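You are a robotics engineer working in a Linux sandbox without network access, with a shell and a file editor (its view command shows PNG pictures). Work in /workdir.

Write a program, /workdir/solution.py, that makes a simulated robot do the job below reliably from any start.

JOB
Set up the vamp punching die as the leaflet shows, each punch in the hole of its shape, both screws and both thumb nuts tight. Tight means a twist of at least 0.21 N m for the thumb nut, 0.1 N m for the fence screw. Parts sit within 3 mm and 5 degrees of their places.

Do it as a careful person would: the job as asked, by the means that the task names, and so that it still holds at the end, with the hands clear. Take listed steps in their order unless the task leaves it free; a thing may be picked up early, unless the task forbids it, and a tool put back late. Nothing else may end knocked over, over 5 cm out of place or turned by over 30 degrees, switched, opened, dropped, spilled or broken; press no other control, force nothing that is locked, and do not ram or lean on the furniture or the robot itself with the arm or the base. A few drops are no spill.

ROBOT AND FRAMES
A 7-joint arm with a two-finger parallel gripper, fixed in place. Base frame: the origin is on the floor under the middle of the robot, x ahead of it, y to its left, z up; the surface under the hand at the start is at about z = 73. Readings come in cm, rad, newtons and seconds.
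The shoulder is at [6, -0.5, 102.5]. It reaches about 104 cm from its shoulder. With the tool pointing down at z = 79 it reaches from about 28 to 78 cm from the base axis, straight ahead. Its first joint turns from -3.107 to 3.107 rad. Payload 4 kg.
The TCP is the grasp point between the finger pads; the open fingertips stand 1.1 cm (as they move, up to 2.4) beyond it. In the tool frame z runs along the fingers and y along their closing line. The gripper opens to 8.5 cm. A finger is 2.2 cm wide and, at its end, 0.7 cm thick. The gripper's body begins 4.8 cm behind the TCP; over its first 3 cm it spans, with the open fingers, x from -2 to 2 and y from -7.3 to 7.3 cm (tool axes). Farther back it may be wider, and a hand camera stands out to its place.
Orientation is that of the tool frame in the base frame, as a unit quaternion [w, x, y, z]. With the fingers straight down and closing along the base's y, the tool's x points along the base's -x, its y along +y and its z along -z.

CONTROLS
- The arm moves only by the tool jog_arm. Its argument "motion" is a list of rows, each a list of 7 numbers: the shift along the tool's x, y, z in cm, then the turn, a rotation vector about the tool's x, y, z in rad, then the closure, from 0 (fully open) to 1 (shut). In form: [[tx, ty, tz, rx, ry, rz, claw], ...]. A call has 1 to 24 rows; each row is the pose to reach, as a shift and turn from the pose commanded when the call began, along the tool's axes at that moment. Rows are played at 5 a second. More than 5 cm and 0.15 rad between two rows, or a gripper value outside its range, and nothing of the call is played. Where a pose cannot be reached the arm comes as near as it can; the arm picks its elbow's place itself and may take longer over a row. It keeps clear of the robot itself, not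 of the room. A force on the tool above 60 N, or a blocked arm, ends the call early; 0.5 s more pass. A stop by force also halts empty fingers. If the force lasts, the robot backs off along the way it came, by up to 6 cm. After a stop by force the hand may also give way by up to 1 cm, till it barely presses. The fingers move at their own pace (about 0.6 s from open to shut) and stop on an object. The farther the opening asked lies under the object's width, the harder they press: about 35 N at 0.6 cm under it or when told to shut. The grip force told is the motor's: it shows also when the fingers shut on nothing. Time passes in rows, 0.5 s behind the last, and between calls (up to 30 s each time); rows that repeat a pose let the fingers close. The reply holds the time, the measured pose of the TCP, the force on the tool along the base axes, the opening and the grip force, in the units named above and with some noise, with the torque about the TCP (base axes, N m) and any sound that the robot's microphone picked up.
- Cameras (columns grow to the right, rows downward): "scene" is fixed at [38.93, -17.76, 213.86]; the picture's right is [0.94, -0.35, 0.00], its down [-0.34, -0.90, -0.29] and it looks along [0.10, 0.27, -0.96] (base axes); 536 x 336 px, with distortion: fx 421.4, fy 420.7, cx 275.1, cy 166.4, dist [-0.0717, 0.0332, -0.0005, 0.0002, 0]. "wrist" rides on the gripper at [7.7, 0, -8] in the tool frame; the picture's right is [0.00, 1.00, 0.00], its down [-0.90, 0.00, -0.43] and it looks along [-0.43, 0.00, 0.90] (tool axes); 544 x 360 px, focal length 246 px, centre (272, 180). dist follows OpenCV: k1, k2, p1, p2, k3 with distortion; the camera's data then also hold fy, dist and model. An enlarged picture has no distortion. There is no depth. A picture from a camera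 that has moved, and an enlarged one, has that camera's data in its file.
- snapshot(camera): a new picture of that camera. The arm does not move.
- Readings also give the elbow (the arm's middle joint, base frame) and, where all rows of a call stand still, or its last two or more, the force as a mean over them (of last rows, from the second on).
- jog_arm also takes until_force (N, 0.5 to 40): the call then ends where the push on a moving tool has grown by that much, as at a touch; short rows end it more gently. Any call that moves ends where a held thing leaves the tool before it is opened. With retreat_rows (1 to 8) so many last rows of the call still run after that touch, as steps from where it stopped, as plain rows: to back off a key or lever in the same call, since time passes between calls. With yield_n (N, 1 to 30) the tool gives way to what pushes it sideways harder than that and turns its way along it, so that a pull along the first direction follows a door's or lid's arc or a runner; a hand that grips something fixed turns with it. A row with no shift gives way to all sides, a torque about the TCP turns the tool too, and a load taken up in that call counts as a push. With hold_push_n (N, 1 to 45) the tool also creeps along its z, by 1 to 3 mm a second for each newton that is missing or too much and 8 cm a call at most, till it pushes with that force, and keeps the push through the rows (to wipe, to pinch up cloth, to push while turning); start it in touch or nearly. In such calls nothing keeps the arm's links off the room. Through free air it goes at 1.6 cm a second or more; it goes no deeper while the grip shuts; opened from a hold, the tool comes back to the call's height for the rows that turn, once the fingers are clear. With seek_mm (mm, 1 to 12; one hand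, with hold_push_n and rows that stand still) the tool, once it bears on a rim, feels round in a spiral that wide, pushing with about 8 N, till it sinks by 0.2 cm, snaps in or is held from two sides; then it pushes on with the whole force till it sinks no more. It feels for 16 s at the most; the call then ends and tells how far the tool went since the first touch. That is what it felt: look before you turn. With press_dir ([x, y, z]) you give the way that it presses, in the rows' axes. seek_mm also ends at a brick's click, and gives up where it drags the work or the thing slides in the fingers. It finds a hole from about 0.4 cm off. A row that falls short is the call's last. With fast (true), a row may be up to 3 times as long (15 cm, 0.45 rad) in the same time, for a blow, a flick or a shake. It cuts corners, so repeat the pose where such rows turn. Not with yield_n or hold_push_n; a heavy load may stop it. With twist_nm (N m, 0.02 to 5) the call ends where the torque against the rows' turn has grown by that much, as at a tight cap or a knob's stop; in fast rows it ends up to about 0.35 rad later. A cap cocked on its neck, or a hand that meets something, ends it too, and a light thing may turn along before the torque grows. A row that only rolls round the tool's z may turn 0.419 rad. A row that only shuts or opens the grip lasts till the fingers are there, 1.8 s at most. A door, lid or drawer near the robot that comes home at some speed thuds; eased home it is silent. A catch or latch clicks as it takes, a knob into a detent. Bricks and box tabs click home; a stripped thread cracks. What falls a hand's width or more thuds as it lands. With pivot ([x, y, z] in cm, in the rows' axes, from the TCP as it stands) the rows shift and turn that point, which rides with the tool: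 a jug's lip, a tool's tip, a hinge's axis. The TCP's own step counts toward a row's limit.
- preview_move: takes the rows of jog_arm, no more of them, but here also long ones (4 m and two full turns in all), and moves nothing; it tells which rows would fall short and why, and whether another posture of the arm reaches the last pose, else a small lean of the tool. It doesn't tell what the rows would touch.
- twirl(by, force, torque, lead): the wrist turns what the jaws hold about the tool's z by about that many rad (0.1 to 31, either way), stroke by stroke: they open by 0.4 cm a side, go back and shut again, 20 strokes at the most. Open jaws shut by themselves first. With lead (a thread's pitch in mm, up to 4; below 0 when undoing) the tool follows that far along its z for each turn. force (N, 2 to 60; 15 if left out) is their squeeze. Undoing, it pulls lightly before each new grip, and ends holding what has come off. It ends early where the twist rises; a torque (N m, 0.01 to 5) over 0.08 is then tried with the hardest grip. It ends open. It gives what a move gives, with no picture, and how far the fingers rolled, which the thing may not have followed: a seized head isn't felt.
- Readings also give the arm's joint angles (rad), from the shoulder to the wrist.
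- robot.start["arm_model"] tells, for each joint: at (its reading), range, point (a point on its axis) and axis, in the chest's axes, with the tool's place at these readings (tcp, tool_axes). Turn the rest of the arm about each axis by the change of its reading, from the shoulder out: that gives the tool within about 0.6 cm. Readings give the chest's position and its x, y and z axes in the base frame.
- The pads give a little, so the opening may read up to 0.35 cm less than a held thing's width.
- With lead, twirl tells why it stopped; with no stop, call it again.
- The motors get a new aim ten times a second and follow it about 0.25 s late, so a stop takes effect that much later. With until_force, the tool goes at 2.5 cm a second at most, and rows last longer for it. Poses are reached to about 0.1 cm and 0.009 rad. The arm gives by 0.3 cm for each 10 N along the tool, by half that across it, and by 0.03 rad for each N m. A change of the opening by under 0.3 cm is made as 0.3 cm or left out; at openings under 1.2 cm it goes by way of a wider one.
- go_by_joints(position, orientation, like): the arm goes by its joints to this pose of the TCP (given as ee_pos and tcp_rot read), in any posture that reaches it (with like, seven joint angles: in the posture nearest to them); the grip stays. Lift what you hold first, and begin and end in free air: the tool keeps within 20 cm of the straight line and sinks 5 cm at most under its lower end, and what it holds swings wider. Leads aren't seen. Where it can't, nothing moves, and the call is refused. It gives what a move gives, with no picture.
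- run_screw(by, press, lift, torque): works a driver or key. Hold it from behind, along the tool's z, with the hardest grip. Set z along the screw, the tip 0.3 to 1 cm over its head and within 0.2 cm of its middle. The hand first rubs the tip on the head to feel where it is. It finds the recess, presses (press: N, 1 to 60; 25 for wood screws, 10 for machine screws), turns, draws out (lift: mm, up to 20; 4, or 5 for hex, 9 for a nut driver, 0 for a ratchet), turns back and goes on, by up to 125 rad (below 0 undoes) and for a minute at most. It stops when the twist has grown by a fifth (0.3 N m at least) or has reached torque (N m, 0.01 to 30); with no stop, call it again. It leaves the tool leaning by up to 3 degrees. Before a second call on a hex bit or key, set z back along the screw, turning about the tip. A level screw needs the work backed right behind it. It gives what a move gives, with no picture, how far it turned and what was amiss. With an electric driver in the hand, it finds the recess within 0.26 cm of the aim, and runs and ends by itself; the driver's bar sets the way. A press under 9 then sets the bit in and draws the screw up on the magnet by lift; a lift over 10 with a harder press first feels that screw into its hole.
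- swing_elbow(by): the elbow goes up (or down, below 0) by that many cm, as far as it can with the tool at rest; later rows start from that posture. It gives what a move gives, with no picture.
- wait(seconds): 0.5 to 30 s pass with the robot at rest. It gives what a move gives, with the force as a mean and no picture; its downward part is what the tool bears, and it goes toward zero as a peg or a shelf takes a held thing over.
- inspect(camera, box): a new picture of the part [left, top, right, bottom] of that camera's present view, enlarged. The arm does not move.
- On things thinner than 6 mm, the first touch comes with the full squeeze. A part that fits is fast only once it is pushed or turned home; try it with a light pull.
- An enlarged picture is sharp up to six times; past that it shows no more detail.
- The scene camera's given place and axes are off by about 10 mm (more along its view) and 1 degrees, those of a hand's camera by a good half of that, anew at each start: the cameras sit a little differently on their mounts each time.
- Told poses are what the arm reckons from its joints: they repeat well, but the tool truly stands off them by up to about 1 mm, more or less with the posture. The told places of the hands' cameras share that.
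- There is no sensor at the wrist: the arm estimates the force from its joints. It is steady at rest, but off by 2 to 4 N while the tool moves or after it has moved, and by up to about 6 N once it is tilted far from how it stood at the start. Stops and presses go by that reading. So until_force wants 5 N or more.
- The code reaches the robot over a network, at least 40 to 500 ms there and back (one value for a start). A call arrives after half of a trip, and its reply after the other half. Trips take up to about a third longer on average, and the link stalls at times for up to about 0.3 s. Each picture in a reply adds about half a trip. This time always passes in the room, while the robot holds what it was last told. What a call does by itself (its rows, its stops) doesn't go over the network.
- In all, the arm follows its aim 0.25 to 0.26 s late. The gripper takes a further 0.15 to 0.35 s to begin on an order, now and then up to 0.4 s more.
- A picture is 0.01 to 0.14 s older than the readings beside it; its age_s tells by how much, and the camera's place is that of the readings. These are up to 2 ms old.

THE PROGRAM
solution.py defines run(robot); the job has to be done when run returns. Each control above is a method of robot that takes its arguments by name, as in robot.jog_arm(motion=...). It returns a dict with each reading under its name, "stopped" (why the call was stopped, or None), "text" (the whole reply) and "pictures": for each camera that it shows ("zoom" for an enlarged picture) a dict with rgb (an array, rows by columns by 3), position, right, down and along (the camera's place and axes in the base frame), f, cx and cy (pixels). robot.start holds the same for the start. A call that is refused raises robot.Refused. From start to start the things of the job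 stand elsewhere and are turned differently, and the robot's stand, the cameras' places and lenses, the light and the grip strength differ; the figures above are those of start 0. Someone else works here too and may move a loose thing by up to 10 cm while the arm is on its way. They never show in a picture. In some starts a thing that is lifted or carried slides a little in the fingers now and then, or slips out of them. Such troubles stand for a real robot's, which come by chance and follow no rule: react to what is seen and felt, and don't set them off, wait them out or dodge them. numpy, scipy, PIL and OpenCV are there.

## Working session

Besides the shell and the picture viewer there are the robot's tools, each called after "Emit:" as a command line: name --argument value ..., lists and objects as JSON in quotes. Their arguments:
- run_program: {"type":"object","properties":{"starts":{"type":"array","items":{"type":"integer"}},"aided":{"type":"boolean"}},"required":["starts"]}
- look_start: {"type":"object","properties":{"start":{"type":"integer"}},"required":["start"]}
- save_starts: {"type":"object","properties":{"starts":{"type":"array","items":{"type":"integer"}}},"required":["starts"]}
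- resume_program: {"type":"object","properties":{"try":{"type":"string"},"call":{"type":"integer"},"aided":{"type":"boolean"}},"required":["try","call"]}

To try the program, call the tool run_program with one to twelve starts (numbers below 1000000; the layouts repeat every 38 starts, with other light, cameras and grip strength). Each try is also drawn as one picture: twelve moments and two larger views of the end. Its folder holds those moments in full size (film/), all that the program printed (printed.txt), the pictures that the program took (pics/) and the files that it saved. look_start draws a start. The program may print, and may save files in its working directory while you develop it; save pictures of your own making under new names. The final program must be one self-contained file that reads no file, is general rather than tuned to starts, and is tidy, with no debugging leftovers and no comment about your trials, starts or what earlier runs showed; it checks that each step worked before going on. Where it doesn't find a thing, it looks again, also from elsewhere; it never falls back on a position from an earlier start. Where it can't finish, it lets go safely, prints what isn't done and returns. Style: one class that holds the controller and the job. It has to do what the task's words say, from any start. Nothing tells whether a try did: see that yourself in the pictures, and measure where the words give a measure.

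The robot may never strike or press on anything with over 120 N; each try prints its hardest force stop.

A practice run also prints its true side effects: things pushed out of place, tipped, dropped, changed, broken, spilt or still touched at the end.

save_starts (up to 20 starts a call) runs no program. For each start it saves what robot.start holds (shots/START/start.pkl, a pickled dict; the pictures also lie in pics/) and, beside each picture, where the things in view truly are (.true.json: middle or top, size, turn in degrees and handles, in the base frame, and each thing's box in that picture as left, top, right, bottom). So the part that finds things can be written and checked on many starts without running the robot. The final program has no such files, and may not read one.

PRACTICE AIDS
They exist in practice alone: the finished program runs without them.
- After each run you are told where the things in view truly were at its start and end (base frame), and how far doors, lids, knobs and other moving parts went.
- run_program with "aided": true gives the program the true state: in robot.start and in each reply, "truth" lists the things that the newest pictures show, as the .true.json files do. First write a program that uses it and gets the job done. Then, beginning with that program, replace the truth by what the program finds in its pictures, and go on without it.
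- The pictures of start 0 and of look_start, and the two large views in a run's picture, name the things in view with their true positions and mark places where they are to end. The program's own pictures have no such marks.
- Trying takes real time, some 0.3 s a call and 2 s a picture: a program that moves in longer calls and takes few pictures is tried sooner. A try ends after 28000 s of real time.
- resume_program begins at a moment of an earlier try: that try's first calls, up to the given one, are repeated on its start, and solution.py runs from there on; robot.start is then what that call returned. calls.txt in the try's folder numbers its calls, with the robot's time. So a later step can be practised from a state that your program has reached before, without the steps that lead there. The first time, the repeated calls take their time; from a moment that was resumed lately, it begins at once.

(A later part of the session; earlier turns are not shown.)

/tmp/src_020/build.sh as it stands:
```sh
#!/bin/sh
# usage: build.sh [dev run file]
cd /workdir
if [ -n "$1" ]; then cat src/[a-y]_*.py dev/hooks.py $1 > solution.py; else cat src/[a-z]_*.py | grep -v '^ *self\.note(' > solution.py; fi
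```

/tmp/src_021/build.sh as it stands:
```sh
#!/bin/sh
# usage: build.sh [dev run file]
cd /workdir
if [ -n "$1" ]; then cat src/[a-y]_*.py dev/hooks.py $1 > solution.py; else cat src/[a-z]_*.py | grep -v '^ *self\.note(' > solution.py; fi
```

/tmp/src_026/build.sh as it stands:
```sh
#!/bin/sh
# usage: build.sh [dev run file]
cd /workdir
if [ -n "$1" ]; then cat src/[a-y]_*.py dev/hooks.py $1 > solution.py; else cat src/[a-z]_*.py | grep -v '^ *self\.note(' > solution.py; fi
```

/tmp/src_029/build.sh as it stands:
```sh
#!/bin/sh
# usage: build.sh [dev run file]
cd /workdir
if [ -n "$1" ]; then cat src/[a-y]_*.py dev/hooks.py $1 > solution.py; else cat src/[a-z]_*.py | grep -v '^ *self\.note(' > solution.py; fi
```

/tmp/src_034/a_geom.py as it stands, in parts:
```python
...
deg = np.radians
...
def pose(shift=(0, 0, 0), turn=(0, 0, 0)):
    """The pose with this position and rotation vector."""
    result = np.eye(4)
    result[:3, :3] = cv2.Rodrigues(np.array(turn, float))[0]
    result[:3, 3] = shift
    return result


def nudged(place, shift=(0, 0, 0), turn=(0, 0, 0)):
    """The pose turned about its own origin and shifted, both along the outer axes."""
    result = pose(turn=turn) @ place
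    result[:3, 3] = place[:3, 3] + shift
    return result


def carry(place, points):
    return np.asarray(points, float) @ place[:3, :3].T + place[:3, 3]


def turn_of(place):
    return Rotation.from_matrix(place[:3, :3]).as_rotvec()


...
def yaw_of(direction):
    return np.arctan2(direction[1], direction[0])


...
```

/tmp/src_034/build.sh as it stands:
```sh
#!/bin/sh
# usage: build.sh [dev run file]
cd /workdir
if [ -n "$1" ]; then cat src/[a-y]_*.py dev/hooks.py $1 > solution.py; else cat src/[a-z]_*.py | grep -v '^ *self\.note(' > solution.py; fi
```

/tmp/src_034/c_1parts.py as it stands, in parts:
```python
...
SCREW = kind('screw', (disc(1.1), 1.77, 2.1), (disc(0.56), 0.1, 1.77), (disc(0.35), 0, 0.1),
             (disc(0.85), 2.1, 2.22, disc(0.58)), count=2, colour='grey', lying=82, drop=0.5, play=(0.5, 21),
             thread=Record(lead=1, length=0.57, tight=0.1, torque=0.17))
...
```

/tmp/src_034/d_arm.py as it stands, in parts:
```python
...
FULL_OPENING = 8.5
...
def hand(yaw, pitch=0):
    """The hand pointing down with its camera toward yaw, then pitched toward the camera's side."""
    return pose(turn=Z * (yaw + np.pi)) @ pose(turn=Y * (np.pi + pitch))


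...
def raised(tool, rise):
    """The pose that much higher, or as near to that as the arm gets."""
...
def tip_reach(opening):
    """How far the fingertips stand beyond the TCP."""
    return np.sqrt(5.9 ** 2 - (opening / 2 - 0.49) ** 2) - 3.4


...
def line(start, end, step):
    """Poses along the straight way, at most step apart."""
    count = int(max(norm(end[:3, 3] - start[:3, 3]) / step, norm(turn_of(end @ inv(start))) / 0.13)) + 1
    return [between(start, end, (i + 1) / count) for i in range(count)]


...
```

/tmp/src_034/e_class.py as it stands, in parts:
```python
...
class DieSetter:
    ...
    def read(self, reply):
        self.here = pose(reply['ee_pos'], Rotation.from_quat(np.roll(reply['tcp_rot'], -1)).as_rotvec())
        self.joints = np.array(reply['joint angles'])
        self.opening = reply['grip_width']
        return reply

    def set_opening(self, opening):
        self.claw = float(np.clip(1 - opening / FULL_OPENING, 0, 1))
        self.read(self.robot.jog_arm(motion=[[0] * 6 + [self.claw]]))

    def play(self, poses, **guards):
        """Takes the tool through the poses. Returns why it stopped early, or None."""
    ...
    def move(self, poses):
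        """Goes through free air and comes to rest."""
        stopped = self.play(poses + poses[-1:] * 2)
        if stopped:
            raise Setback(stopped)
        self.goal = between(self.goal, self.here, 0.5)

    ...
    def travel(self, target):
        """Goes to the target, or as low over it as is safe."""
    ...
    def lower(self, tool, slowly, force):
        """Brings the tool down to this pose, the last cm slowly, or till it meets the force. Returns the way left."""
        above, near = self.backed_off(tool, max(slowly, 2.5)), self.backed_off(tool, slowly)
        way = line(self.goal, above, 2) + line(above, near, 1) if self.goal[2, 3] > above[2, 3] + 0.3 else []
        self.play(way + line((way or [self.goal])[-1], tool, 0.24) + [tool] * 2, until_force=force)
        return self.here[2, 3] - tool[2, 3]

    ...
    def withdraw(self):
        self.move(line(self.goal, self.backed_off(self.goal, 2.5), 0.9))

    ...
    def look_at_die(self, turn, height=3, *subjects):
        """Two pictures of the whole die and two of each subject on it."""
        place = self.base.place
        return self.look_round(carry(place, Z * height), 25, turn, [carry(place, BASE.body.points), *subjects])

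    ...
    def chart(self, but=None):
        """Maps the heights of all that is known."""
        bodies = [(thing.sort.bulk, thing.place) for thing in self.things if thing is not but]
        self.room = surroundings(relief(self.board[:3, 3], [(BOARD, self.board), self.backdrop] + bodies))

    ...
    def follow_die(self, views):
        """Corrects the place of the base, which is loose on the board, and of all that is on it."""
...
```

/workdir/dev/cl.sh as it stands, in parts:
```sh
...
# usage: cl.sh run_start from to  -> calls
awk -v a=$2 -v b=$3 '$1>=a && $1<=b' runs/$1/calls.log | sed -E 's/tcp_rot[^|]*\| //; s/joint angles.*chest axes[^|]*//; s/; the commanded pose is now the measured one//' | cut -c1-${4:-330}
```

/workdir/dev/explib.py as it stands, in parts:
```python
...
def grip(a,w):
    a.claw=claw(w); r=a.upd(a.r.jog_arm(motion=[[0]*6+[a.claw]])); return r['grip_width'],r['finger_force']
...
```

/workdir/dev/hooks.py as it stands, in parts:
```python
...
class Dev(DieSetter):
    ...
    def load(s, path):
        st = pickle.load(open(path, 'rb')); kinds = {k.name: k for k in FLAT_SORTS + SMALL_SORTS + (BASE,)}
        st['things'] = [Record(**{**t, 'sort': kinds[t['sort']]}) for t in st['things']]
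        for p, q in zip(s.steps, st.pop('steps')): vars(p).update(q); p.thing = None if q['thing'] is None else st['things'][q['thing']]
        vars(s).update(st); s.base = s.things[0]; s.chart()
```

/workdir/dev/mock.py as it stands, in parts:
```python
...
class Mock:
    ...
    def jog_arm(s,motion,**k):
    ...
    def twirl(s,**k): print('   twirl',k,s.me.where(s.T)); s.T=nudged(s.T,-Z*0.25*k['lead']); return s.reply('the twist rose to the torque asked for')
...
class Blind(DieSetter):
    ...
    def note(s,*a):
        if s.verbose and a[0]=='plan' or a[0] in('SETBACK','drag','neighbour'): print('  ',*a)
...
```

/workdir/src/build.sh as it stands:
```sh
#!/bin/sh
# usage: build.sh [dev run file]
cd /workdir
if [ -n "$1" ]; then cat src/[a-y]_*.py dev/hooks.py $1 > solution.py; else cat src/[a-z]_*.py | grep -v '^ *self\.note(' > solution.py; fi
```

```bash
cd /workdir && grep STATE runs/034_start36/log.txt | tail -1; f=$(grep STATE runs/034_start36/log.txt | tail -1 | awk '{print $(NF-2)}'); cat > dev/run_y.py <<E
import traceback
def run(robot):
    s = Dev(robot); s.load('/workdir/runs/034_start36/state_$f.pkl'); s.goal = s.here
    try:
        for step in (s.steps[-1], s.steps[-2], s.steps[1], s.steps[2]):
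            thing, th = step.thing, step.sort.thread; home = s.base.place @ step.seat @ pose(-Z * th.length); width = np.ptp(thing.sort.outline[:, 0])
            s.chart(but=thing)
            tool = pose(carry(home, Z * (thing.sort.grip[0] + 0.04 + tip_reach(width)))) @ hand(yaw_of(s.base.place[:, 1]) + np.pi * 0)
            if step.sort is SCREW: tool = pose(tool[:3, 3]) @ hand(yaw_of(s.base.place[:, 1]))
            s.claw = 1 - (width + 0.8) / FULL_OPENING
            s.travel(raised(tool, 3)); s.note(step.sort.name, 'short', s.lower(tool, 3, 7))
            for share in (1, 1.2, 1.4, 1.6, 1.9, 2.3):
                r = s.read(s.robot.twirl(by=-0.3, force=15, torque=th.tight * share)); s.goal = s.here
                s.note(round(th.tight * share, 3), r['stopped'], r['fingers rolled'])
                s.move(line(s.goal, tool, 1))
                if not r['stopped']: break
            s.withdraw()
    except Exception: s.note(traceback.format_exc())
E
src/build.sh dev/run_y.py
```

```text
[727 t2002 r3539 c189] STATE t727 call 727
```

Emit:
resume_program --try "034_start36" --call 727

```text
start 36: the program ran to its end; ended at 2119 s after 27 calls; force stops 0; side effects: none; picture: runs/035_start36/film.png
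truly, at the start (base frame, cm): nylon pad middle [58.5, 2.5, 74.4], turned -90.0 degrees; brass fence middle [33.5, -12.6, 74.4], turned 2.0 degrees; guide plate middle [49.5, 5.5, 74.4], turned -90.0 degrees; strike plate middle [40.5, 5.5, 75.1], turned -90.0 degrees; round punch middle [30.0, -27.3, 75.7], turned 26.0 degrees; round punch middle [34.9, -21.7, 75.7], turned 89.0 degrees; diamond punch middle [46.5, -57.9, 75.7], turned 141.0 degrees; diamond punch middle [40.3, -43.9, 75.7], turned -136.0 degrees; slot punch middle [61.5, -19.7, 74.5], turned -59.0 degrees; slot punch middle [34.7, -55.8, 74.5], turned -133.0 degrees; large punch middle [27.7, -40.9, 75.7], turned 174.0 degrees; rubber spring middle [62.1, -11.9, 75.1], turned -168.0 degrees; bronze bush middle [46.1, -44.2, 74.6], turned 158.0 degrees; rubber spring middle [40.5, -18.7, 75.1], turned -164.0 degrees; bronze bush middle [42.6, -63.2, 74.6], turned 123.0 degrees; thumb nut middle [39.3, -25.7, 74.7], turned -83.0 degrees
truly, at the end (base frame, cm): nylon pad middle [51.4, -19.6, 76.0], turned 90.0 degrees; brass fence middle [46.3, -19.5, 76.0], turned -89.0 degrees; guide plate middle [51.5, -19.6, 78.4], turned -90.0 degrees; strike plate middle [51.5, -19.5, 81.5], turned 90.0 degrees; thumb nut middle [51.5, -11.1, 81.9], turned -58.0 degrees; fence screw middle [46.3, -15.0, 75.8], turned -49.0 degrees; thumb nut middle [51.5, -27.9, 81.9], turned 18.0 degrees; fence screw middle [46.3, -24.0, 75.8], turned -9.0 degrees; die job board middle [46.0, -19.5, 74.0], turned -90.0 degrees; die base middle [50.0, -19.5, 78.2], turned -90.0 degrees; die leaflet middle [79.1, -17.8, 86.3], turned -92.0 degrees; cross screwdriver middle [32.0, 4.5, 75.4], turned -90.0 degrees
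```

```bash
cd /workdir && cat runs/035_start36/log.txt | cut -c1-160; grep twirl runs/035_start36/calls.log | sed -E 's/joint angles.*chest axes[^|]*//' | cut -c1-330
```

```text
[2 t2009 r4 c2] thumb nut short -0.01325331792587292
[3 t2014 r15 c2] 0.21 None -0.297
[7 t2023 r20 c2] thumb nut short 0.0166510573941423
[8 t2036 r53 c2] 0.21 None -0.297
[12 t2048 r59 c3] screw short -9.041317827040984e-05
[13 t2059 r80 c3] 0.1 the twist at the wrist rose to the torque asked for -0.035
[15 t2066 r92 c3] 0.12 None -0.297
[19 t2077 r98 c3] screw short 0.03996081432885035
[20 t2090 r124 c3] 0.1 the twist at the wrist rose to the torque asked for -0.035
[22 t2103 r155 c3] 0.12 the twist at the wrist rose to the torque asked for -0.017
[24 t2116 r180 c3] 0.14 None -0.297
3 twirl 0 {'by': -0.3, 'force': 15, 'torque': 0.21} time_s: 2014.0 | ee_pos: [51.53, -27.86, 83.94] | tcp_rot: [0.001, 0.989, 0.149, -0.001] | force: [0.0, 3.4, 0.3] | mean force: [0.01, 3.46, 0.37] | moment: [-0.58, -0.18, 0.17] | grip_width: 4.43 | finger_force: 0.0 | | fingers rolled: -0.297 | strokes: 1
8 twirl 0 {'by': -0.3, 'force': 15, 'torque': 0.21} time_s: 2036.2 | ee_pos: [51.54, -11.07, 83.96] | tcp_rot: [-0.001, 0.99, 0.144, 0.001] | force: [-0.7, 2.7, 1.3] | mean force: [-0.68, 2.74, 1.35] | moment: [-0.49, -0.22, 0.15] | grip_width: 4.37 | finger_force: 0.1 | | fingers rolled: -0.297 | strokes: 2
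13 twirl 0 {'by': -0.3, 'force': 15, 'torque': 0.1} time_s: 2059.1 | ee_pos: [46.33, -14.97, 78.96] | tcp_rot: [0.003, 0.997, 0.075, 0.001] | force: [0.5, 2.9, 0.4] | mean force: [0.48, 2.91, 0.45] | moment: [-0.36, -0.01, 0.06] | grip_width: 1.72 | finger_force: 0.1 | | fingers rolled: -0.035 | strokes: 2 | stopped: the twist a
15 twirl 0 {'by': -0.3, 'force': 15, 'torque': 0.12} time_s: 2066.0 | ee_pos: [46.3, -14.99, 78.95] | tcp_rot: [0.0, 0.989, 0.148, -0.001] | force: [0.4, 3.2, 0.4] | mean force: [0.44, 3.2, 0.41] | moment: [-0.51, -0.08, 0.03] | grip_width: 1.6 | finger_force: 0.1 | | fingers rolled: -0.297 | strokes: 1
20 twirl 0 {'by': -0.3, 'force': 15, 'torque': 0.1} time_s: 2089.5 | ee_pos: [46.32, -23.99, 78.98] | tcp_rot: [0.003, 0.994, 0.111, 0.001] | force: [-0.2, 2.9, 0.3] | mean force: [-0.28, 2.88, 0.34] | moment: [-0.34, -0.1, 0.13] | grip_width: 1.72 | finger_force: 0.1 | | fingers rolled: -0.035 | strokes: 2 | stopped: the twist 
22 twirl 0 {'by': -0.3, 'force': 15, 'torque': 0.12} time_s: 2103.3 | ee_pos: [46.32, -23.98, 78.94] | tcp_rot: [0.0, 0.992, 0.128, 0.001] | force: [0.9, 2.4, 0.5] | mean force: [0.81, 2.41, 0.37] | moment: [-0.48, -0.06, -0.03] | grip_width: 1.72 | finger_force: 0.0 | | fingers rolled: -0.017 | strokes: 2 | stopped: the twist a
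24 twirl 0 {'by': -0.3, 'force': 15, 'torque': 0.13999999999999999} time_s: 2116.0 | ee_pos: [46.35, -23.97, 78.94] | tcp_rot: [0.001, 0.99, 0.139, 0.0] | force: [1.4, 2.8, 0.1] | mean force: [1.36, 2.67, 0.1] | moment: [-0.44, 0.18, -0.01] | grip_width: 1.72 | finger_force: 0.0 | | fingers rolled: -0.297 | strokes: 1
```

```bash
cd /workdir; cat > dev/run_y.py <<'E'
import traceback
def run(robot):
    s = Dev(robot); s.load('/workdir/runs/034_start36/state_t727.pkl'); s.goal = s.here
    def truth(name, at):
        r = s.robot.snapshot(camera='wrist'); T = r['truth']; T = T if isinstance(T, list) else T.get('things', T)
        if not hasattr(s, 'shown'): s.shown = 1; s.note(str(T)[:600])
        def mid(t): return np.array(t.get('middle', t.get('top')))
        def turn(t): return [v for k, v in t.items() if 'turn' in k]
        return [turn(t) for t in T if name in t['name'] and norm(mid(t)[:2] - at[:2]) < 3], [turn(t) for t in T if 'die base' in t['name']]
    try:
        for step, torques in ((s.steps[-1], (0.21, 0.26, 0.32, 0.38, 0.45, 0.52, 0.6, 0.7, 0.85)), (s.steps[1], (0.1, 0.13, 0.17, 0.2, 0.24, 0.28, 0.35))):
            thing, th = step.thing, step.sort.thread; home = s.base.place @ step.seat @ pose(-Z * th.length); width = np.ptp(thing.sort.outline[:, 0])
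            if step.sort is SCREW: s.follow_die(s.look_at_die(0)[0]); home = s.base.place @ step.seat @ pose(-Z * th.length)
            s.chart(but=thing)
            tool = pose(carry(home, Z * (thing.sort.grip[0] + 0.04 + tip_reach(width)))) @ hand(yaw_of(s.base.place[:, 1]))
            s.claw = 1 - (width + 0.8) / FULL_OPENING
            s.travel(raised(tool, 3)); s.note(step.sort.name, 'short', s.lower(tool, 3, 7))
            try: s.note(truth(step.sort.name, home[:3, 3]))
            except Exception: s.note(traceback.format_exc()); return
            for q in torques:
                r = s.read(s.robot.twirl(by=0.5, force=15, torque=q)); s.goal = s.here
                s.note(q, r['stopped'], r['fingers rolled'], truth(step.sort.name, home[:3, 3]), re.findall('sound.*|hear.*', r['text']))
                s.move(line(s.goal, tool, 1))
                if not r['stopped']: break
            s.withdraw()
    except Exception: s.note(traceback.format_exc())
E
src/build.sh dev/run_y.py
```

```text
(no output)
```

Emit:
resume_program --try "034_start36" --call 727 --aided true

```text
start 36: the program ran to its end; ended at 2009 s after 4 calls; force stops 0; side effects: none; picture: runs/036_start36/film.png
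truly, at the start (base frame, cm): nylon pad middle [58.5, 2.5, 74.4], turned -90.0 degrees; brass fence middle [33.5, -12.6, 74.4], turned 2.0 degrees; guide plate middle [49.5, 5.5, 74.4], turned -90.0 degrees; strike plate middle [40.5, 5.5, 75.1], turned -90.0 degrees; round punch middle [30.0, -27.3, 75.7], turned 26.0 degrees; round punch middle [34.9, -21.7, 75.7], turned 89.0 degrees; diamond punch middle [46.5, -57.9, 75.7], turned 141.0 degrees; diamond punch middle [40.3, -43.9, 75.7], turned -136.0 degrees; slot punch middle [61.5, -19.7, 74.5], turned -59.0 degrees; slot punch middle [34.7, -55.8, 74.5], turned -133.0 degrees; large punch middle [27.7, -40.9, 75.7], turned 174.0 degrees; rubber spring middle [62.1, -11.9, 75.1], turned -168.0 degrees; bronze bush middle [46.1, -44.2, 74.6], turned 158.0 degrees; rubber spring middle [40.5, -18.7, 75.1], turned -164.0 degrees; bronze bush middle [42.6, -63.2, 74.6], turned 123.0 degrees; thumb nut middle [39.3, -25.7, 74.7], turned -83.0 degrees
truly, at the end (base frame, cm): nylon pad middle [51.4, -19.6, 76.0], turned 90.0 degrees; brass fence middle [46.3, -19.5, 76.0], turned -89.0 degrees; guide plate middle [51.5, -19.6, 78.4], turned -90.0 degrees; strike plate middle [51.5, -19.5, 81.5], turned 90.0 degrees; round punch middle [52.8, -24.1, 78.4], turned 19.0 degrees; round punch middle [52.8, -14.9, 78.4], turned 179.0 degrees; diamond punch middle [52.8, -21.1, 78.4], turned 135.0 degrees; diamond punch middle [52.8, -18.1, 78.4], turned -135.0 degrees; thumb nut middle [51.5, -11.1, 81.9], turned -77.0 degrees; thumb nut middle [51.5, -27.9, 81.9], turned 1.0 degrees; die base middle [50.0, -19.5, 78.2], turned -90.0 degrees; die job board middle [46.0, -19.5, 74.0], turned -90.0 degrees; die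 leaflet middle [79.1, -17.8, 86.3], turned -92.0 degrees; cross screwdriver middle [32.0, 4.5, 75.4], turned -90.0 degrees
```

```bash
cd /workdir && cat runs/036_start36/log.txt | cut -c1-400
```

```text
[2 t2009 r4 c1] thumb nut short -0.04325331792587406
[3 t2009 r5 c1] [{'name': 'nylon pad', 'centre': [51.4, -19.6, 76.0], 'size': [13.8, 4.6, 1.0], 'yaw': 90.0, 'tilt': 0, 'foot_top_z': [75.5, 76.5]}, {'name': 'brass fence', 'centre': [46.3, -19.5, 76.0], 'size': [12.4, 1.8, 1.0], 'yaw': -89.0, 'tilt': 0, 'foot_top_z': [75.5, 76.5]}, {'name': 'guide plate', 'centre': [51.5, -19.6, 78.4], 'size': [19.8, 5.6, 1.0], 'yaw': -90.0, 'tilt': 0, 'foot_top_
[3 t2009 r5 c1] Traceback (most recent call last):
  File "solution.py", line 1947, in run
    try: s.note(truth(step.sort.name, home[:3, 3]))
                ~~~~~^^^^^^^^^^^^^^^^^^^^^^^^^^^^^
  File "solution.py", line 1938, in truth
    return [turn(t) for t in T if name in t['name'] and norm(mid(t)[:2] - at[:2]) < 3], [turn(t) for t in T if 'die base' in t['name']]
                                                             ~~~~~~^^^^
IndexError: too many indices for array: array is 0-dimensional, but 1 were indexed
```

```bash
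cd /workdir && sed -i "s/t.get('middle', t.get('top'))/t['centre']/; s/if 'turn' in k/if 'yaw' in k/; s/s.note(str(T)\[:600\])/s.note([t for t in T if 'nut' in t['name']][:1])/" dev/run_y.py && src/build.sh dev/run_y.py
```

```text
(no output)
```

Emit:
resume_program --try "034_start36" --call 727 --aided true

```text
start 36: the program ran to its end; ended at 2138 s after 37 calls; force stops 0; side effects: none; picture: runs/037_start36/film.png
truly, at the start (base frame, cm): nylon pad middle [58.5, 2.5, 74.4], turned -90.0 degrees; brass fence middle [33.5, -12.6, 74.4], turned 2.0 degrees; guide plate middle [49.5, 5.5, 74.4], turned -90.0 degrees; strike plate middle [40.5, 5.5, 75.1], turned -90.0 degrees; round punch middle [30.0, -27.3, 75.7], turned 26.0 degrees; round punch middle [34.9, -21.7, 75.7], turned 89.0 degrees; diamond punch middle [46.5, -57.9, 75.7], turned 141.0 degrees; diamond punch middle [40.3, -43.9, 75.7], turned -136.0 degrees; slot punch middle [61.5, -19.7, 74.5], turned -59.0 degrees; slot punch middle [34.7, -55.8, 74.5], turned -133.0 degrees; large punch middle [27.7, -40.9, 75.7], turned 174.0 degrees; rubber spring middle [62.1, -11.9, 75.1], turned -168.0 degrees; bronze bush middle [46.1, -44.2, 74.6], turned 158.0 degrees; rubber spring middle [40.5, -18.7, 75.1], turned -164.0 degrees; bronze bush middle [42.6, -63.2, 74.6], turned 123.0 degrees; thumb nut middle [39.3, -25.7, 74.7], turned -83.0 degrees
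truly, at the end (base frame, cm): nylon pad middle [51.4, -19.6, 76.0], turned 90.0 degrees; brass fence middle [46.3, -19.5, 76.0], turned -89.0 degrees; guide plate middle [51.5, -19.6, 78.4], turned -90.0 degrees; strike plate middle [51.5, -19.5, 81.5], turned 90.0 degrees; thumb nut middle [51.5, -11.1, 81.9], turned -76.0 degrees; fence screw middle [46.3, -15.0, 75.8], turned -62.0 degrees; thumb nut middle [51.5, -27.9, 81.9], turned -11.0 degrees; fence screw middle [46.3, -24.0, 75.8], turned -14.0 degrees; die base middle [50.0, -19.5, 78.2], turned -90.0 degrees; die job board middle [46.0, -19.5, 74.0], turned -90.0 degrees; cross screwdriver middle [32.0, 4.5, 75.4], turned -90.0 degrees; die leaflet middle [79.1, -17.8, 86.3], turned -92.0 degrees
```

```bash
cd /workdir && cat runs/037_start36/log.txt | cut -c1-300
```

```text
[2 t2009 r4 c1] thumb nut short -0.04325331792587406
[3 t2009 r4 c1] [{'name': 'thumb nut', 'centre': [51.5, -11.1, 81.9], 'size': [3.0, 3.0, 1.6], 'yaw': -77.0, 'tilt': 0, 'foot_top_z': [81.1, 82.7]}]
[3 t2009 r4 c1] ([[1.0]], [[-90.0]])
[5 t2021 r29 c1] 0.21 the twist at the wrist rose to the torque asked for 0.14 ([[4.0]], [[-90.0]]) []
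[8 t2035 r58 c1] 0.26 the twist at the wrist rose to the torque asked for 0.035 ([[11.0]], [[-90.0]]) []
[11 t2048 r86 c1] 0.32 the twist at the wrist rose to the torque asked for 0.175 ([[-6.0]], [[-90.0]]) []
[14 t2062 r110 c1] 0.38 the twist at the wrist rose to the torque asked for 0.017 ([[-6.0]], [[-90.0]]) []
[17 t2077 r143 c1] 0.45 the twist at the wrist rose to the torque asked for 0.314 ([[-9.0]], [[-90.0]]) []
[20 t2092 r173 c1] 0.52 None 0.506 ([[-11.0]], [[-90.0]]) []
   v0   v1[26 t2101 r179 c1] die 0.32 [0.00 -0.04 0.00 t0 h-0.1]
[28 t2109 r184 c1] screw short -0.06009341578500482
[29 t2109 r184 c2] ([[-61.0]], [[-90.0]])
[31 t2120 r209 c2] 0.1 the twist at the wrist rose to the torque asked for 0.017 ([[-62.0]], [[-90.0]]) []
[34 t2134 r238 c2] 0.13 None 0.506 ([[-62.0]], [[-90.0]]) []
```

```bash
cd /workdir; cat > dev/run_y.py <<'E'
import traceback
def run(robot):
    s = Dev(robot); s.load('/workdir/runs/034_start36/state_t727.pkl'); s.goal = s.here
    def truth(name, at):
        r = s.robot.snapshot(camera='wrist'); T = r['truth']
        return [t['yaw'] for t in T if name in t['name'] and norm(np.array(t['centre'])[:2] - at[:2]) < 3] + [t['yaw'] for t in T if 'die base' in t['name']]
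    def mz():
        m = [s.read(s.robot.wait(seconds=0.5))['moment'][2] for _ in range(3)]; return '%.2f+-%.2f' % (np.mean(m), np.ptp(m) / 2)
    try:
        for step in (s.steps[-1], s.steps[1]):
            thing, th = step.thing, step.sort.thread; home = s.base.place @ step.seat @ pose(-Z * th.length); width = np.ptp(thing.sort.outline[:, 0])
            if step.sort is SCREW: s.follow_die(s.look_at_die(0)[0]); home = s.base.place @ step.seat @ pose(-Z * th.length)
            s.chart(but=thing)
            tool = pose(carry(home, Z * (thing.sort.grip[0] + 0.04 + tip_reach(width)))) @ hand(yaw_of(s.base.place[:, 1]))
            s.claw = 1 - (width + 0.8) / FULL_OPENING
            s.travel(raised(tool, 3)); s.note(step.sort.name, 'short', s.lower(tool, 3, 7))
            def to(a, look=True):
                s.play([tool @ pose(turn=Z * deg(a))] * 2); m = mz(); s.note('cmd', a, 'at %.1f' % np.degrees(turn_of(inv(tool) @ s.here)[2]), m, s.opening, truth(step.sort.name, home[:3, 3]) if look else '')
            for a in (0, 2, 6, 4, 0): to(a, False)
            s.set_opening(0)
            for a in (0, -3, -6, -10, -15, -22, -15, -10, -6, -3, 0, 3, 6, 9, 12, 15, 18, 22, 26, 30, 27): to(a)
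            s.set_opening(width + 0.8); to(27)
            s.withdraw()
    except Exception: s.note(traceback.format_exc())
E
src/build.sh dev/run_y.py
```

```text
(no output)
```

Emit:
resume_program --try "034_start36" --call 727 --aided true

```text
start 36: the program ran to its end; ended at 2276 s after 275 calls; force stops 0; side effects: none; picture: runs/038_start36/film.png
truly, at the start (base frame, cm): nylon pad middle [58.5, 2.5, 74.4], turned -90.0 degrees; brass fence middle [33.5, -12.6, 74.4], turned 2.0 degrees; guide plate middle [49.5, 5.5, 74.4], turned -90.0 degrees; strike plate middle [40.5, 5.5, 75.1], turned -90.0 degrees; round punch middle [30.0, -27.3, 75.7], turned 26.0 degrees; round punch middle [34.9, -21.7, 75.7], turned 89.0 degrees; diamond punch middle [46.5, -57.9, 75.7], turned 141.0 degrees; diamond punch middle [40.3, -43.9, 75.7], turned -136.0 degrees; slot punch middle [61.5, -19.7, 74.5], turned -59.0 degrees; slot punch middle [34.7, -55.8, 74.5], turned -133.0 degrees; large punch middle [27.7, -40.9, 75.7], turned 174.0 degrees; rubber spring middle [62.1, -11.9, 75.1], turned -168.0 degrees; bronze bush middle [46.1, -44.2, 74.6], turned 158.0 degrees; rubber spring middle [40.5, -18.7, 75.1], turned -164.0 degrees; bronze bush middle [42.6, -63.2, 74.6], turned 123.0 degrees; thumb nut middle [39.3, -25.7, 74.7], turned -83.0 degrees
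truly, at the end (base frame, cm): nylon pad middle [51.4, -19.6, 76.0], turned 90.0 degrees; brass fence middle [46.3, -19.5, 76.0], turned -89.0 degrees; guide plate middle [51.5, -19.6, 78.4], turned -90.0 degrees; strike plate middle [51.5, -19.5, 81.5], turned 90.0 degrees; thumb nut middle [51.5, -11.1, 81.9], turned -76.0 degrees; fence screw middle [46.3, -15.0, 75.8], turned -58.0 degrees; thumb nut middle [51.5, -27.9, 81.9], turned -11.0 degrees; fence screw middle [46.3, -24.0, 75.8], turned -14.0 degrees; die base middle [50.0, -19.5, 78.2], turned -90.0 degrees; die job board middle [46.0, -19.5, 74.0], turned -90.0 degrees; cross screwdriver middle [32.0, 4.5, 75.4], turned -90.0 degrees; die leaflet middle [79.1, -17.8, 86.3], turned -92.0 degrees
```

```bash
cd /workdir && cat runs/038_start36/log.txt | sed -E 's/^\[[^]]*\] //' | cut -c1-200
```

```text
thumb nut short -0.023253317925878036
cmd 0 at -0.2 0.04+-0.00 3.84 
cmd 2 at 1.9 0.17+-0.00 3.84 
cmd 6 at 5.9 0.12+-0.00 3.84 
cmd 4 at 4.0 -0.00+-0.01 3.84 
cmd 0 at -0.0 -0.01+-0.00 3.84 
cmd 0 at -0.0 -0.10+-0.26 2.96 [1.0, -90.0]
cmd -3 at -3.1 0.25+-0.07 2.96 [4.0, -90.0]
cmd -6 at -6.0 0.21+-0.14 2.96 [7.0, -90.0]
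cmd -10 at -9.9 0.14+-0.16 2.96 [11.0, -90.0]
cmd -15 at -14.7 -0.03+-0.10 2.96 [16.0, -90.0]
cmd -22 at -22.1 -0.01+-0.03 2.96 [23.0, -90.0]
cmd -15 at -15.2 0.05+-0.05 2.96 [16.0, -90.0]
cmd -10 at -10.2 0.10+-0.15 2.96 [12.0, -90.0]
cmd -6 at -6.2 0.06+-0.21 2.96 [8.0, -90.0]
cmd -3 at -3.0 0.08+-0.17 2.96 [5.0, -90.0]
cmd 0 at 0.2 0.13+-0.14 2.96 [4.0, -90.0]
cmd 3 at 3.1 0.06+-0.13 2.96 [4.0, -90.0]
cmd 6 at 6.2 -0.09+-0.14 2.92 [5.0, -90.0]
cmd 9 at 8.8 0.05+-0.12 2.88 [5.0, -90.0]
cmd 12 at 12.0 0.19+-0.12 2.88 [3.0, -90.0]
cmd 15 at 14.9 -0.03+-0.11 2.88 [0.0, -90.0]
cmd 18 at 17.7 0.11+-0.29 2.88 [-2.0, -90.0]
cmd 22 at 21.9 -0.07+-0.05 2.88 [-5.0, -90.0]
cmd 26 at 25.7 0.32+-0.21 2.92 [-8.0, -90.0]
cmd 30 at 29.4 0.33+-0.15 2.92 [-11.0, -90.0]
cmd 27 at 27.1 0.02+-0.25 2.88 [-11.0, -90.0]
cmd 27 at 27.1 0.06+-0.00 3.8 [-11.0, -90.0]
   v0   v1[139 t2142 r356 c2] die 0.32 [-0.02 -0.04 0.00 t0 h-0.1]
screw short 0.009907496542439276
cmd 0 at 0.1 0.15+-0.00 1.89 
cmd 2 at 2.0 0.16+-0.01 1.89 
cmd 6 at 6.1 0.11+-0.00 1.89 
cmd 4 at 4.1 0.13+-0.00 1.89 
cmd 0 at 0.2 0.00+-0.00 1.89 
cmd 0 at 0.1 0.04+-0.04 1.05 [-61.0, -90.0]
cmd -3 at -2.8 -0.04+-0.01 1.05 [-61.0, -90.0]
cmd -6 at -5.9 -0.11+-0.02 1.05 [-61.0, -90.0]
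cmd -10 at -9.7 -0.09+-0.01 1.05 [-60.0, -90.0]
cmd -15 at -14.6 -0.08+-0.00 1.05 [-55.0, -90.0]
cmd -22 at -21.7 -0.04+-0.01 1.05 [-47.0, -90.0]
cmd -15 at -15.0 0.15+-0.01 1.05 [-51.0, -90.0]
cmd -10 at -9.9 -0.02+-0.02 1.05 [-54.0, -90.0]
cmd -6 at -6.0 0.19+-0.03 1.05 [-57.0, -90.0]
cmd -3 at -3.1 0.19+-0.02 1.05 [-58.0, -90.0]
cmd 0 at 0.1 0.10+-0.02 1.05 [-60.0, -90.0]
cmd 3 at 2.9 0.13+-0.06 1.05 [-61.0, -90.0]
cmd 6 at 5.8 0.09+-0.03 1.05 [-61.0, -90.0]
cmd 9 at 8.9 0.03+-0.01 1.07 [-61.0, -90.0]
cmd 12 at 11.9 0.04+-0.01 1.07 [-61.0, -90.0]
cmd 15 at 15.0 0.02+-0.04 1.07 [-61.0, -90.0]
cmd 18 at 18.1 -0.14+-0.04 1.07 [-61.0, -90.0]
cmd 22 at 22.1 0.05+-0.02 1.07 [-61.0, -90.0]
cmd 26 at 26.0 -0.06+-0.02 1.05 [-61.0, -90.0]
cmd 30 at 30.0 -0.00+-0.03 1.05 [-61.0, -90.0]
cmd 27 at 27.5 -0.09+-0.04 1.05 [-58.0, -90.0]
cmd 27 at 26.9 -0.03+-0.01 1.91 [-58.0, -90.0]
```

```bash
cd /workdir
cat > dev/run_y.py <<'E'
import traceback
def run(robot):
    s = Dev(robot); s.load('/workdir/runs/034_start36/state_t727.pkl'); s.goal = s.here
    def truth(name, at):
        r = s.robot.snapshot(camera='wrist'); T = r['truth']
        return [t['yaw'] for t in T if name in t['name'] and norm(np.array(t['centre'])[:2] - at[:2]) < 3] + [t['yaw'] for t in T if 'die base' in t['name']]
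    try:
        for step, per in ((s.steps[1], 0.05), (s.steps[2], 0.14), (s.steps[-1], 0.05), (s.steps[-2], 0.14)):
            thing, th = step.thing, step.sort.thread; width = np.ptp(thing.sort.outline[:, 0])
            s.follow_die(s.look_at_die(0)[0]); home = s.base.place @ step.seat @ pose(-Z * th.length)
            s.chart(but=thing)
            tool = pose(carry(home, Z * (thing.sort.grip[0] + 0.04 + tip_reach(width)))) @ hand(yaw_of(s.base.place[:, 1]) + deg(20))
            s.claw = 1 - (width + 0.8) / FULL_OPENING
            s.travel(raised(tool, 3)); s.note(step.sort.name, 'short', s.lower(tool, 3, 7), truth(step.sort.name, home[:3, 3]))
            for k in range(5):
                s.set_opening(0); a = truth(step.sort.name, home[:3, 3]); w = s.opening
                n = int(round(deg(32 if step.sort is SCREW else 24) / per))
                r = s.read(s.robot.jog_arm(motion=[[0, 0, 0, 0, 0, per * (i + 1), 1] for i in range(n)])); s.goal = s.goal @ pose(turn=Z * per * n)
                b = truth(step.sort.name, home[:3, 3]); w2 = s.opening
                s.set_opening(width + 0.8); c = truth(step.sort.name, home[:3, 3])
                s.note(a, w, b, w2, c, r['moment'][2], r['force'], r['stopped'], [l for l in r['text'].split('\n') if 'sound' in l or 'hear' in l or 'crack' in l])
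                s.move(line(s.goal, tool @ pose(turn=Z * deg(3 * k)), 1))
                if abs(c[-1] + 90) > 12: break
            s.withdraw()
    except Exception: s.note(traceback.format_exc())
E
src/build.sh dev/run_y.py
```

```text
(no output)
```

Emit:
resume_program --try "034_start36" --call 727 --aided true

```text
start 36: the program ran to its end; ended at 2198 s after 173 calls; force stops 0; side effects: none; picture: runs/039_start36/film.png
truly, at the start (base frame, cm): nylon pad middle [58.5, 2.5, 74.4], turned -90.0 degrees; brass fence middle [33.5, -12.6, 74.4], turned 2.0 degrees; guide plate middle [49.5, 5.5, 74.4], turned -90.0 degrees; strike plate middle [40.5, 5.5, 75.1], turned -90.0 degrees; round punch middle [30.0, -27.3, 75.7], turned 26.0 degrees; round punch middle [34.9, -21.7, 75.7], turned 89.0 degrees; diamond punch middle [46.5, -57.9, 75.7], turned 141.0 degrees; diamond punch middle [40.3, -43.9, 75.7], turned -136.0 degrees; slot punch middle [61.5, -19.7, 74.5], turned -59.0 degrees; slot punch middle [34.7, -55.8, 74.5], turned -133.0 degrees; large punch middle [27.7, -40.9, 75.7], turned 174.0 degrees; rubber spring middle [62.1, -11.9, 75.1], turned -168.0 degrees; bronze bush middle [46.1, -44.2, 74.6], turned 158.0 degrees; rubber spring middle [40.5, -18.7, 75.1], turned -164.0 degrees; bronze bush middle [42.6, -63.2, 74.6], turned 123.0 degrees; thumb nut middle [39.3, -25.7, 74.7], turned -83.0 degrees
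truly, at the end (base frame, cm): nylon pad middle [51.4, -19.6, 76.0], turned 90.0 degrees; brass fence middle [46.3, -19.5, 76.0], turned -89.0 degrees; guide plate middle [51.5, -19.6, 78.4], turned -90.0 degrees; strike plate middle [51.5, -19.5, 81.5], turned 90.0 degrees; round punch middle [52.8, -24.1, 78.4], turned 19.0 degrees; round punch middle [52.8, -14.9, 78.4], turned 179.0 degrees; diamond punch middle [52.8, -21.1, 78.4], turned 135.0 degrees; diamond punch middle [52.8, -18.1, 78.4], turned -135.0 degrees; thumb nut middle [51.5, -11.1, 81.9], turned -91.0 degrees; fence screw middle [46.3, -15.0, 75.8], turned -62.0 degrees; thumb nut middle [51.4, -27.9, 81.9], turned -16.0 degrees; fence screw middle [46.3, -24.0, 75.8], turned -15.0 degrees; die base middle [50.0, -19.5, 78.2], turned -90.0 degrees; die job board middle [46.0, -19.5, 74.0], turned -90.0 degrees; die leaflet middle [79.1, -17.8, 86.3], turned -92.0 degrees; cross screwdriver middle [32.0, 4.5, 75.4], turned -90.0 degrees
```

```bash
cd /workdir && cat runs/039_start36/log.txt | sed -E 's/^\[[^]]*\] //' | cut -c1-200
```

```text
   v0   v1[4 t2008 r4 c1] die 0.32 [0.01 -0.04 0.00 t0 h-0.1]
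screw short -9.352738626944301e-05 [-61.0, -90.0]
[-61.0, -90.0] 1.05 [-61.0, -90.0] 1.07 [-61.0, -90.0] 0.24 [-0.2, 2.1, 1.2] None []
[-61.0, -90.0] 1.05 [-62.0, -90.0] 1.07 [-62.0, -90.0] 0.0 [-0.7, 1.9, 0.9] None []
[-62.0, -90.0] 1.05 [-62.0, -90.0] 1.07 [-62.0, -90.0] 0.14 [0.8, 2.2, -0.5] None []
[-62.0, -90.0] 1.05 [-62.0, -90.0] 1.07 [-62.0, -90.0] 0.0 [0.7, 2.3, 0.7] None []
[-62.0, -90.0] 1.05 [-62.0, -90.0] 1.07 [-62.0, -90.0] 0.07 [0.9, 2.3, 1.3] None []
   v2   v3[47 t2063 r95 c2] die 0.32 [-0.01 -0.05 0.00 t0 h-0.1]
screw short 0.019964696077678923 [-14.0, -90.0]
[-14.0, -90.0] 1.05 [-14.0, -90.0] 1.05 [-14.0, -90.0] 0.07 [-1.3, 1.6, -0.1] None []
[-14.0, -90.0] 1.05 [-14.0, -90.0] 1.05 [-14.0, -90.0] 0.08 [-0.7, 2.9, 1.1] None []
[-14.0, -90.0] 1.05 [-14.0, -90.0] 1.05 [-14.0, -90.0] 0.07 [-0.9, 2.0, 0.5] None []
[-14.0, -90.0] 1.05 [-14.0, -90.0] 1.05 [-14.0, -90.0] 0.09 [0.6, 1.3, 1.0] None []
[-14.0, -90.0] 1.05 [-15.0, -90.0] 1.05 [-15.0, -90.0] 0.08 [-0.4, 4.3, 1.5] None []
   v4   v5[90 t2112 r164 c3] die 0.32 [0.02 -0.05 0.00 t0 h-0.1]
thumb nut short -0.013242216253587458 [1.0, -90.0]
[1.0, -90.0] 2.92 [-13.0, -90.0] 2.92 [-13.0, -90.0] 0.87 [0.2, 2.6, 1.0] None []
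[-13.0, -90.0] 2.96 [-14.0, -90.0] 2.92 [-14.0, -90.0] 0.66 [0.7, 2.8, 0.8] None []
[-14.0, -90.0] 2.96 [-14.0, -90.0] 2.92 [-14.0, -90.0] 0.58 [1.7, 2.2, 0.2] None []
[-14.0, -90.0] 2.96 [-15.0, -90.0] 2.96 [-15.0, -90.0] 0.48 [1.5, 2.1, 1.1] None []
[-15.0, -90.0] 2.96 [-16.0, -90.0] 2.96 [-16.0, -90.0] 0.47 [3.8, 1.5, 0.6] None []
   v6   v7[133 t2160 r248 c4] die 0.31 [-0.01 -0.03 0.00 t0 h-0.0]
thumb nut short -0.02336344077384922 [-76.0, -90.0]
[-76.0, -90.0] 2.96 [-82.0, -90.0] 2.92 [-82.0, -90.0] 0.09 [-0.1, 4.1, 1.4] None []
[-82.0, -90.0] 2.92 [-90.0, -90.0] 2.96 [-90.0, -90.0] 0.23 [1.0, 4.5, 1.6] None []
[-90.0, -90.0] 2.88 [-90.0, -90.0] 2.96 [-90.0, -90.0] 0.09 [2.0, 2.5, 0.3] None []
[-90.0, -90.0] 2.88 [-90.0, -90.0] 2.92 [-90.0, -90.0] 0.11 [1.3, 1.6, -0.1] None []
[-90.0, -90.0] 2.92 [-91.0, -90.0] 2.88 [-91.0, -90.0] -0.1 [0.3, 2.4, 0.5] None []
```

```bash
cd /workdir
cat > dev/run_y.py <<'E'
import traceback
def run(robot):
    s = Dev(robot); s.load('/workdir/runs/034_start36/state_t727.pkl'); s.goal = s.here
    def truth(name, at):
        r = s.robot.snapshot(camera='wrist'); T = r['truth']
        return [t['yaw'] for t in T if name in t['name'] and norm(np.array(t['centre'])[:2] - at[:2]) < 3]
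    try:
        for step, fw, bw in ((s.steps[1], (0.06, 0.09, 0.12, 0.14, 0.16, 0.18, 0.2, 0.23, 0.27), (0.05, 0.07, 0.09, 0.11, 0.13, 0.15, 0.18)), (s.steps[-1], (2, 2, 0.2, 0.3, 0.4, 0.5, 0.6, 0.7, 0.8), (0.15, 0.21, 0.27, 0.33, 0.4, 0.5, 0.6))):
            thing, th = step.thing, step.sort.thread; width = np.ptp(thing.sort.outline[:, 0])
            s.follow_die(s.look_at_die(0)[0]); home = s.base.place @ step.seat @ pose(-Z * th.length)
            s.chart(but=thing)
            tool = pose(carry(home, Z * (thing.sort.grip[0] + 0.04 + tip_reach(width)))) @ hand(yaw_of(s.base.place[:, 1]) + deg(10))
            s.claw = 1 - (width + 0.8) / FULL_OPENING
            s.travel(raised(tool, 3)); s.note(step.sort.name, 'short', s.lower(tool, 3, 7), truth(step.sort.name, home[:3, 3]))
            for shut, way, q in [(0, 1, q) for q in (0.02, 0.04, 0.07, 0.1, 0.14) if step.sort is SCREW] + [(1, 1, q) for q in fw] + [(1, -1, q) for q in bw]:
                if shut: s.set_opening(0)
                r = s.read(s.robot.jog_arm(motion=[[0, 0, 0, 0, 0, way * 0.02 * (i + 1), s.claw] for i in range(24)], twist_nm=q)); s.goal = s.here
                a = np.degrees(turn_of(inv(tool) @ s.here)[2])
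                if shut: s.set_opening(width + 0.8)
                s.note(shut, way * q, '%.1f' % a, truth(step.sort.name, home[:3, 3]), r['text'].split('\n')[-1][:150] if r['stopped'] else None)
                s.move(line(s.goal, tool, 1))
            s.withdraw()
    except Exception: s.note(traceback.format_exc())
E
src/build.sh dev/run_y.py
```

```text
(no output)
```

Emit:
resume_program --try "034_start36" --call 727 --aided true

```text
start 36: the program ran to its end; ended at 2300 s after 192 calls; force stops 0; side effects: none; picture: runs/040_start36/film.png
truly, at the start (base frame, cm): nylon pad middle [58.5, 2.5, 74.4], turned -90.0 degrees; brass fence middle [33.5, -12.6, 74.4], turned 2.0 degrees; guide plate middle [49.5, 5.5, 74.4], turned -90.0 degrees; strike plate middle [40.5, 5.5, 75.1], turned -90.0 degrees; round punch middle [30.0, -27.3, 75.7], turned 26.0 degrees; round punch middle [34.9, -21.7, 75.7], turned 89.0 degrees; diamond punch middle [46.5, -57.9, 75.7], turned 141.0 degrees; diamond punch middle [40.3, -43.9, 75.7], turned -136.0 degrees; slot punch middle [61.5, -19.7, 74.5], turned -59.0 degrees; slot punch middle [34.7, -55.8, 74.5], turned -133.0 degrees; large punch middle [27.7, -40.9, 75.7], turned 174.0 degrees; rubber spring middle [62.1, -11.9, 75.1], turned -168.0 degrees; bronze bush middle [46.1, -44.2, 74.6], turned 158.0 degrees; rubber spring middle [40.5, -18.7, 75.1], turned -164.0 degrees; bronze bush middle [42.6, -63.2, 74.6], turned 123.0 degrees; thumb nut middle [39.3, -25.7, 74.7], turned -83.0 degrees
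truly, at the end (base frame, cm): nylon pad middle [51.4, -19.6, 76.0], turned 90.0 degrees; brass fence middle [46.3, -19.5, 76.0], turned -89.0 degrees; guide plate middle [51.5, -19.6, 78.4], turned -90.0 degrees; strike plate middle [51.5, -19.5, 81.5], turned 90.0 degrees; round punch middle [52.8, -24.1, 78.4], turned 19.0 degrees; round punch middle [52.8, -14.9, 78.4], turned 179.0 degrees; diamond punch middle [52.8, -21.1, 78.4], turned 135.0 degrees; diamond punch middle [52.8, -18.1, 78.4], turned -135.0 degrees; large punch middle [50.1, -19.5, 78.4], turned 174.0 degrees; thumb nut middle [51.5, -11.1, 81.9], turned -76.0 degrees; fence screw middle [46.3, -15.0, 75.8], turned -31.0 degrees; thumb nut middle [51.5, -27.9, 81.9], turned -12.0 degrees; fence screw middle [46.3, -24.0, 75.8], turned -14.0 degrees; die base middle [50.0, -19.5, 78.2], turned -90.0 degrees; die job board middle [46.0, -19.5, 74.0], turned -90.0 degrees; die leaflet middle [79.1, -17.8, 86.3], turned -92.0 degrees
```

```bash
cd /workdir && cat runs/040_start36/log.txt | sed -E 's/^\[[^]]*\] //' | cut -c1-110
```

```text
   v0   v1[4 t2008 r4 c1] die 0.32 [0.01 -0.04 0.00 t0 h-0.1]
screw short -9.352738626944301e-05 [-61.0]
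0 0.02 0.8 [-61.0] stopped in row 3: the torque grew by the amount asked; the commanded pose is now the measur
0 0.04 0.7 [-61.0] stopped in row 3: the torque grew by the amount asked; the commanded pose is now the measur
0 0.07 27.2 [-61.0] None
0 0.1 7.1 [-61.0] stopped in row 8: the torque grew by the amount asked; the commanded pose is now the measure
0 0.14 27.2 [-61.0] None
1 0.06 1.3 [-61.0] stopped in row 3: the torque grew by the amount asked; the commanded pose is now the measur
1 0.09 9.5 [-61.0] stopped in row 11: the torque grew by the amount asked; the commanded pose is now the measu
1 0.12 1.0 [-61.0] stopped in row 3: the torque grew by the amount asked; the commanded pose is now the measur
1 0.14 1.5 [-60.0] stopped in row 3: the torque grew by the amount asked; the commanded pose is now the measur
1 0.16 27.3 [-61.0] None
1 0.18 6.2 [-61.0] stopped in row 7: the torque grew by the amount asked; the commanded pose is now the measur
1 0.2 2.9 [-61.0] stopped in row 4: the torque grew by the amount asked; the commanded pose is now the measure
1 0.23 19.5 [-62.0] stopped in row 18: the torque grew by the amount asked; the commanded pose is now the meas
1 0.27 11.0 [-62.0] stopped in row 12: the torque grew by the amount asked; the commanded pose is now the meas
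1 -0.05 -0.1 [-62.0] stopped in row 2: the torque grew by the amount asked; the commanded pose is now the meas
1 -0.07 -0.4 [-62.0] stopped in row 2: the torque grew by the amount asked; the commanded pose is now the meas
1 -0.09 0.1 [-62.0] stopped in row 2: the torque grew by the amount asked; the commanded pose is now the measu
1 -0.11 -0.0 [-62.0] stopped in row 2: the torque grew by the amount asked; the commanded pose is now the meas
1 -0.13 -27.1 [-61.0] None
1 -0.15 -1.2 [-59.0] stopped in row 3: the torque grew by the amount asked; the commanded pose is now the meas
1 -0.18 -27.3 [-31.0] None
   v2   v3[107 t2160 r288 c2] die 0.31 [-0.00 -0.05 0.00 t0 h-0.0]
thumb nut short -0.003245266637676991 [1.0]
1 2 27.2 [-8.0] None
1 2 27.1 [-15.0] None
1 0.2 1.6 [-14.0] stopped in row 2: the torque grew by the amount asked; the commanded pose is now the measure
1 0.3 9.0 [-14.0] stopped in row 10: the torque grew by the amount asked; the commanded pose is now the measur
1 0.4 10.9 [-15.0] stopped in row 11: the torque grew by the amount asked; the commanded pose is now the measu
1 0.5 10.3 [-15.0] stopped in row 11: the torque grew by the amount asked; the commanded pose is now the measu
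1 0.6 11.9 [-16.0] stopped in row 12: the torque grew by the amount asked; the commanded pose is now the measu
1 0.7 26.7 [-18.0] None
1 0.8 27.7 [-20.0] None
1 -0.15 0.1 [-20.0] stopped in row 2: the torque grew by the amount asked; the commanded pose is now the measu
1 -0.21 0.1 [-20.0] stopped in row 2: the torque grew by the amount asked; the commanded pose is now the measu
1 -0.27 0.0 [-20.0] stopped in row 2: the torque grew by the amount asked; the commanded pose is now the measu
1 -0.33 -0.6 [-19.0] stopped in row 3: the torque grew by the amount asked; the commanded pose is now the meas
1 -0.4 -18.1 [-18.0] stopped in row 18: the torque grew by the amount asked; the commanded pose is now the mea
1 -0.5 -19.1 [-17.0] stopped in row 18: the torque grew by the amount asked; the commanded pose is now the mea
1 -0.6 -26.5 [-12.0] None
```

```bash
cd /workdir
cat > dev/run_y.py <<'E'
import traceback
def run(robot):
    s = Dev(robot); s.load('/workdir/runs/034_start36/state_t727.pkl'); s.goal = s.here
    try:
        for step, up, per in ((s.steps[1], 0.22, 0.15), (s.steps[2], 0.17, 0.3), (s.steps[-1], 0.6, 0.2)):
            thing, th = step.thing, step.sort.thread; width = np.ptp(thing.sort.outline[:, 0])
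            s.follow_die(s.look_at_die(0)[0]); home = s.base.place @ step.seat @ pose(-Z * th.length)
            s.chart(but=thing)
            tool = pose(carry(home, Z * (thing.sort.grip[0] + up + tip_reach(width)))) @ hand(yaw_of(s.base.place[:, 1]) + deg(10))
            s.claw = 1 - (width + 0.8) / FULL_OPENING
            s.travel(raised(tool, 3))
            if step.sort is SCREW: s.note('fence at', s.lower(nudged(tool, -0.6 * Z), 1, 7) - 0.6); s.move([tool])
            else: s.lower(tool, 3, 7)
            s.set_opening(0); out = []
            for k in range(int(1.7 / per)):
                r = s.read(s.robot.jog_arm(motion=[[0, 0, per, 0, 0, 0, 1]])); s.goal = s.goal @ pose(Z * per)
                out.append('%.2f/%.0f/%.2f' % ((s.here - tool)[2, 3], r['force'][2], s.opening))
                if r['stopped'] or r['force'][2] > 45: break
            s.note(step.sort.name, r['finger_force'], *out)
            if r['stopped']: s.goal = s.here
            s.play([s.here] * 2); s.set_opening(width + 0.8)
            s.withdraw()
    except Exception: s.note(traceback.format_exc())
E
src/build.sh dev/run_y.py
```

```text
(no output)
```

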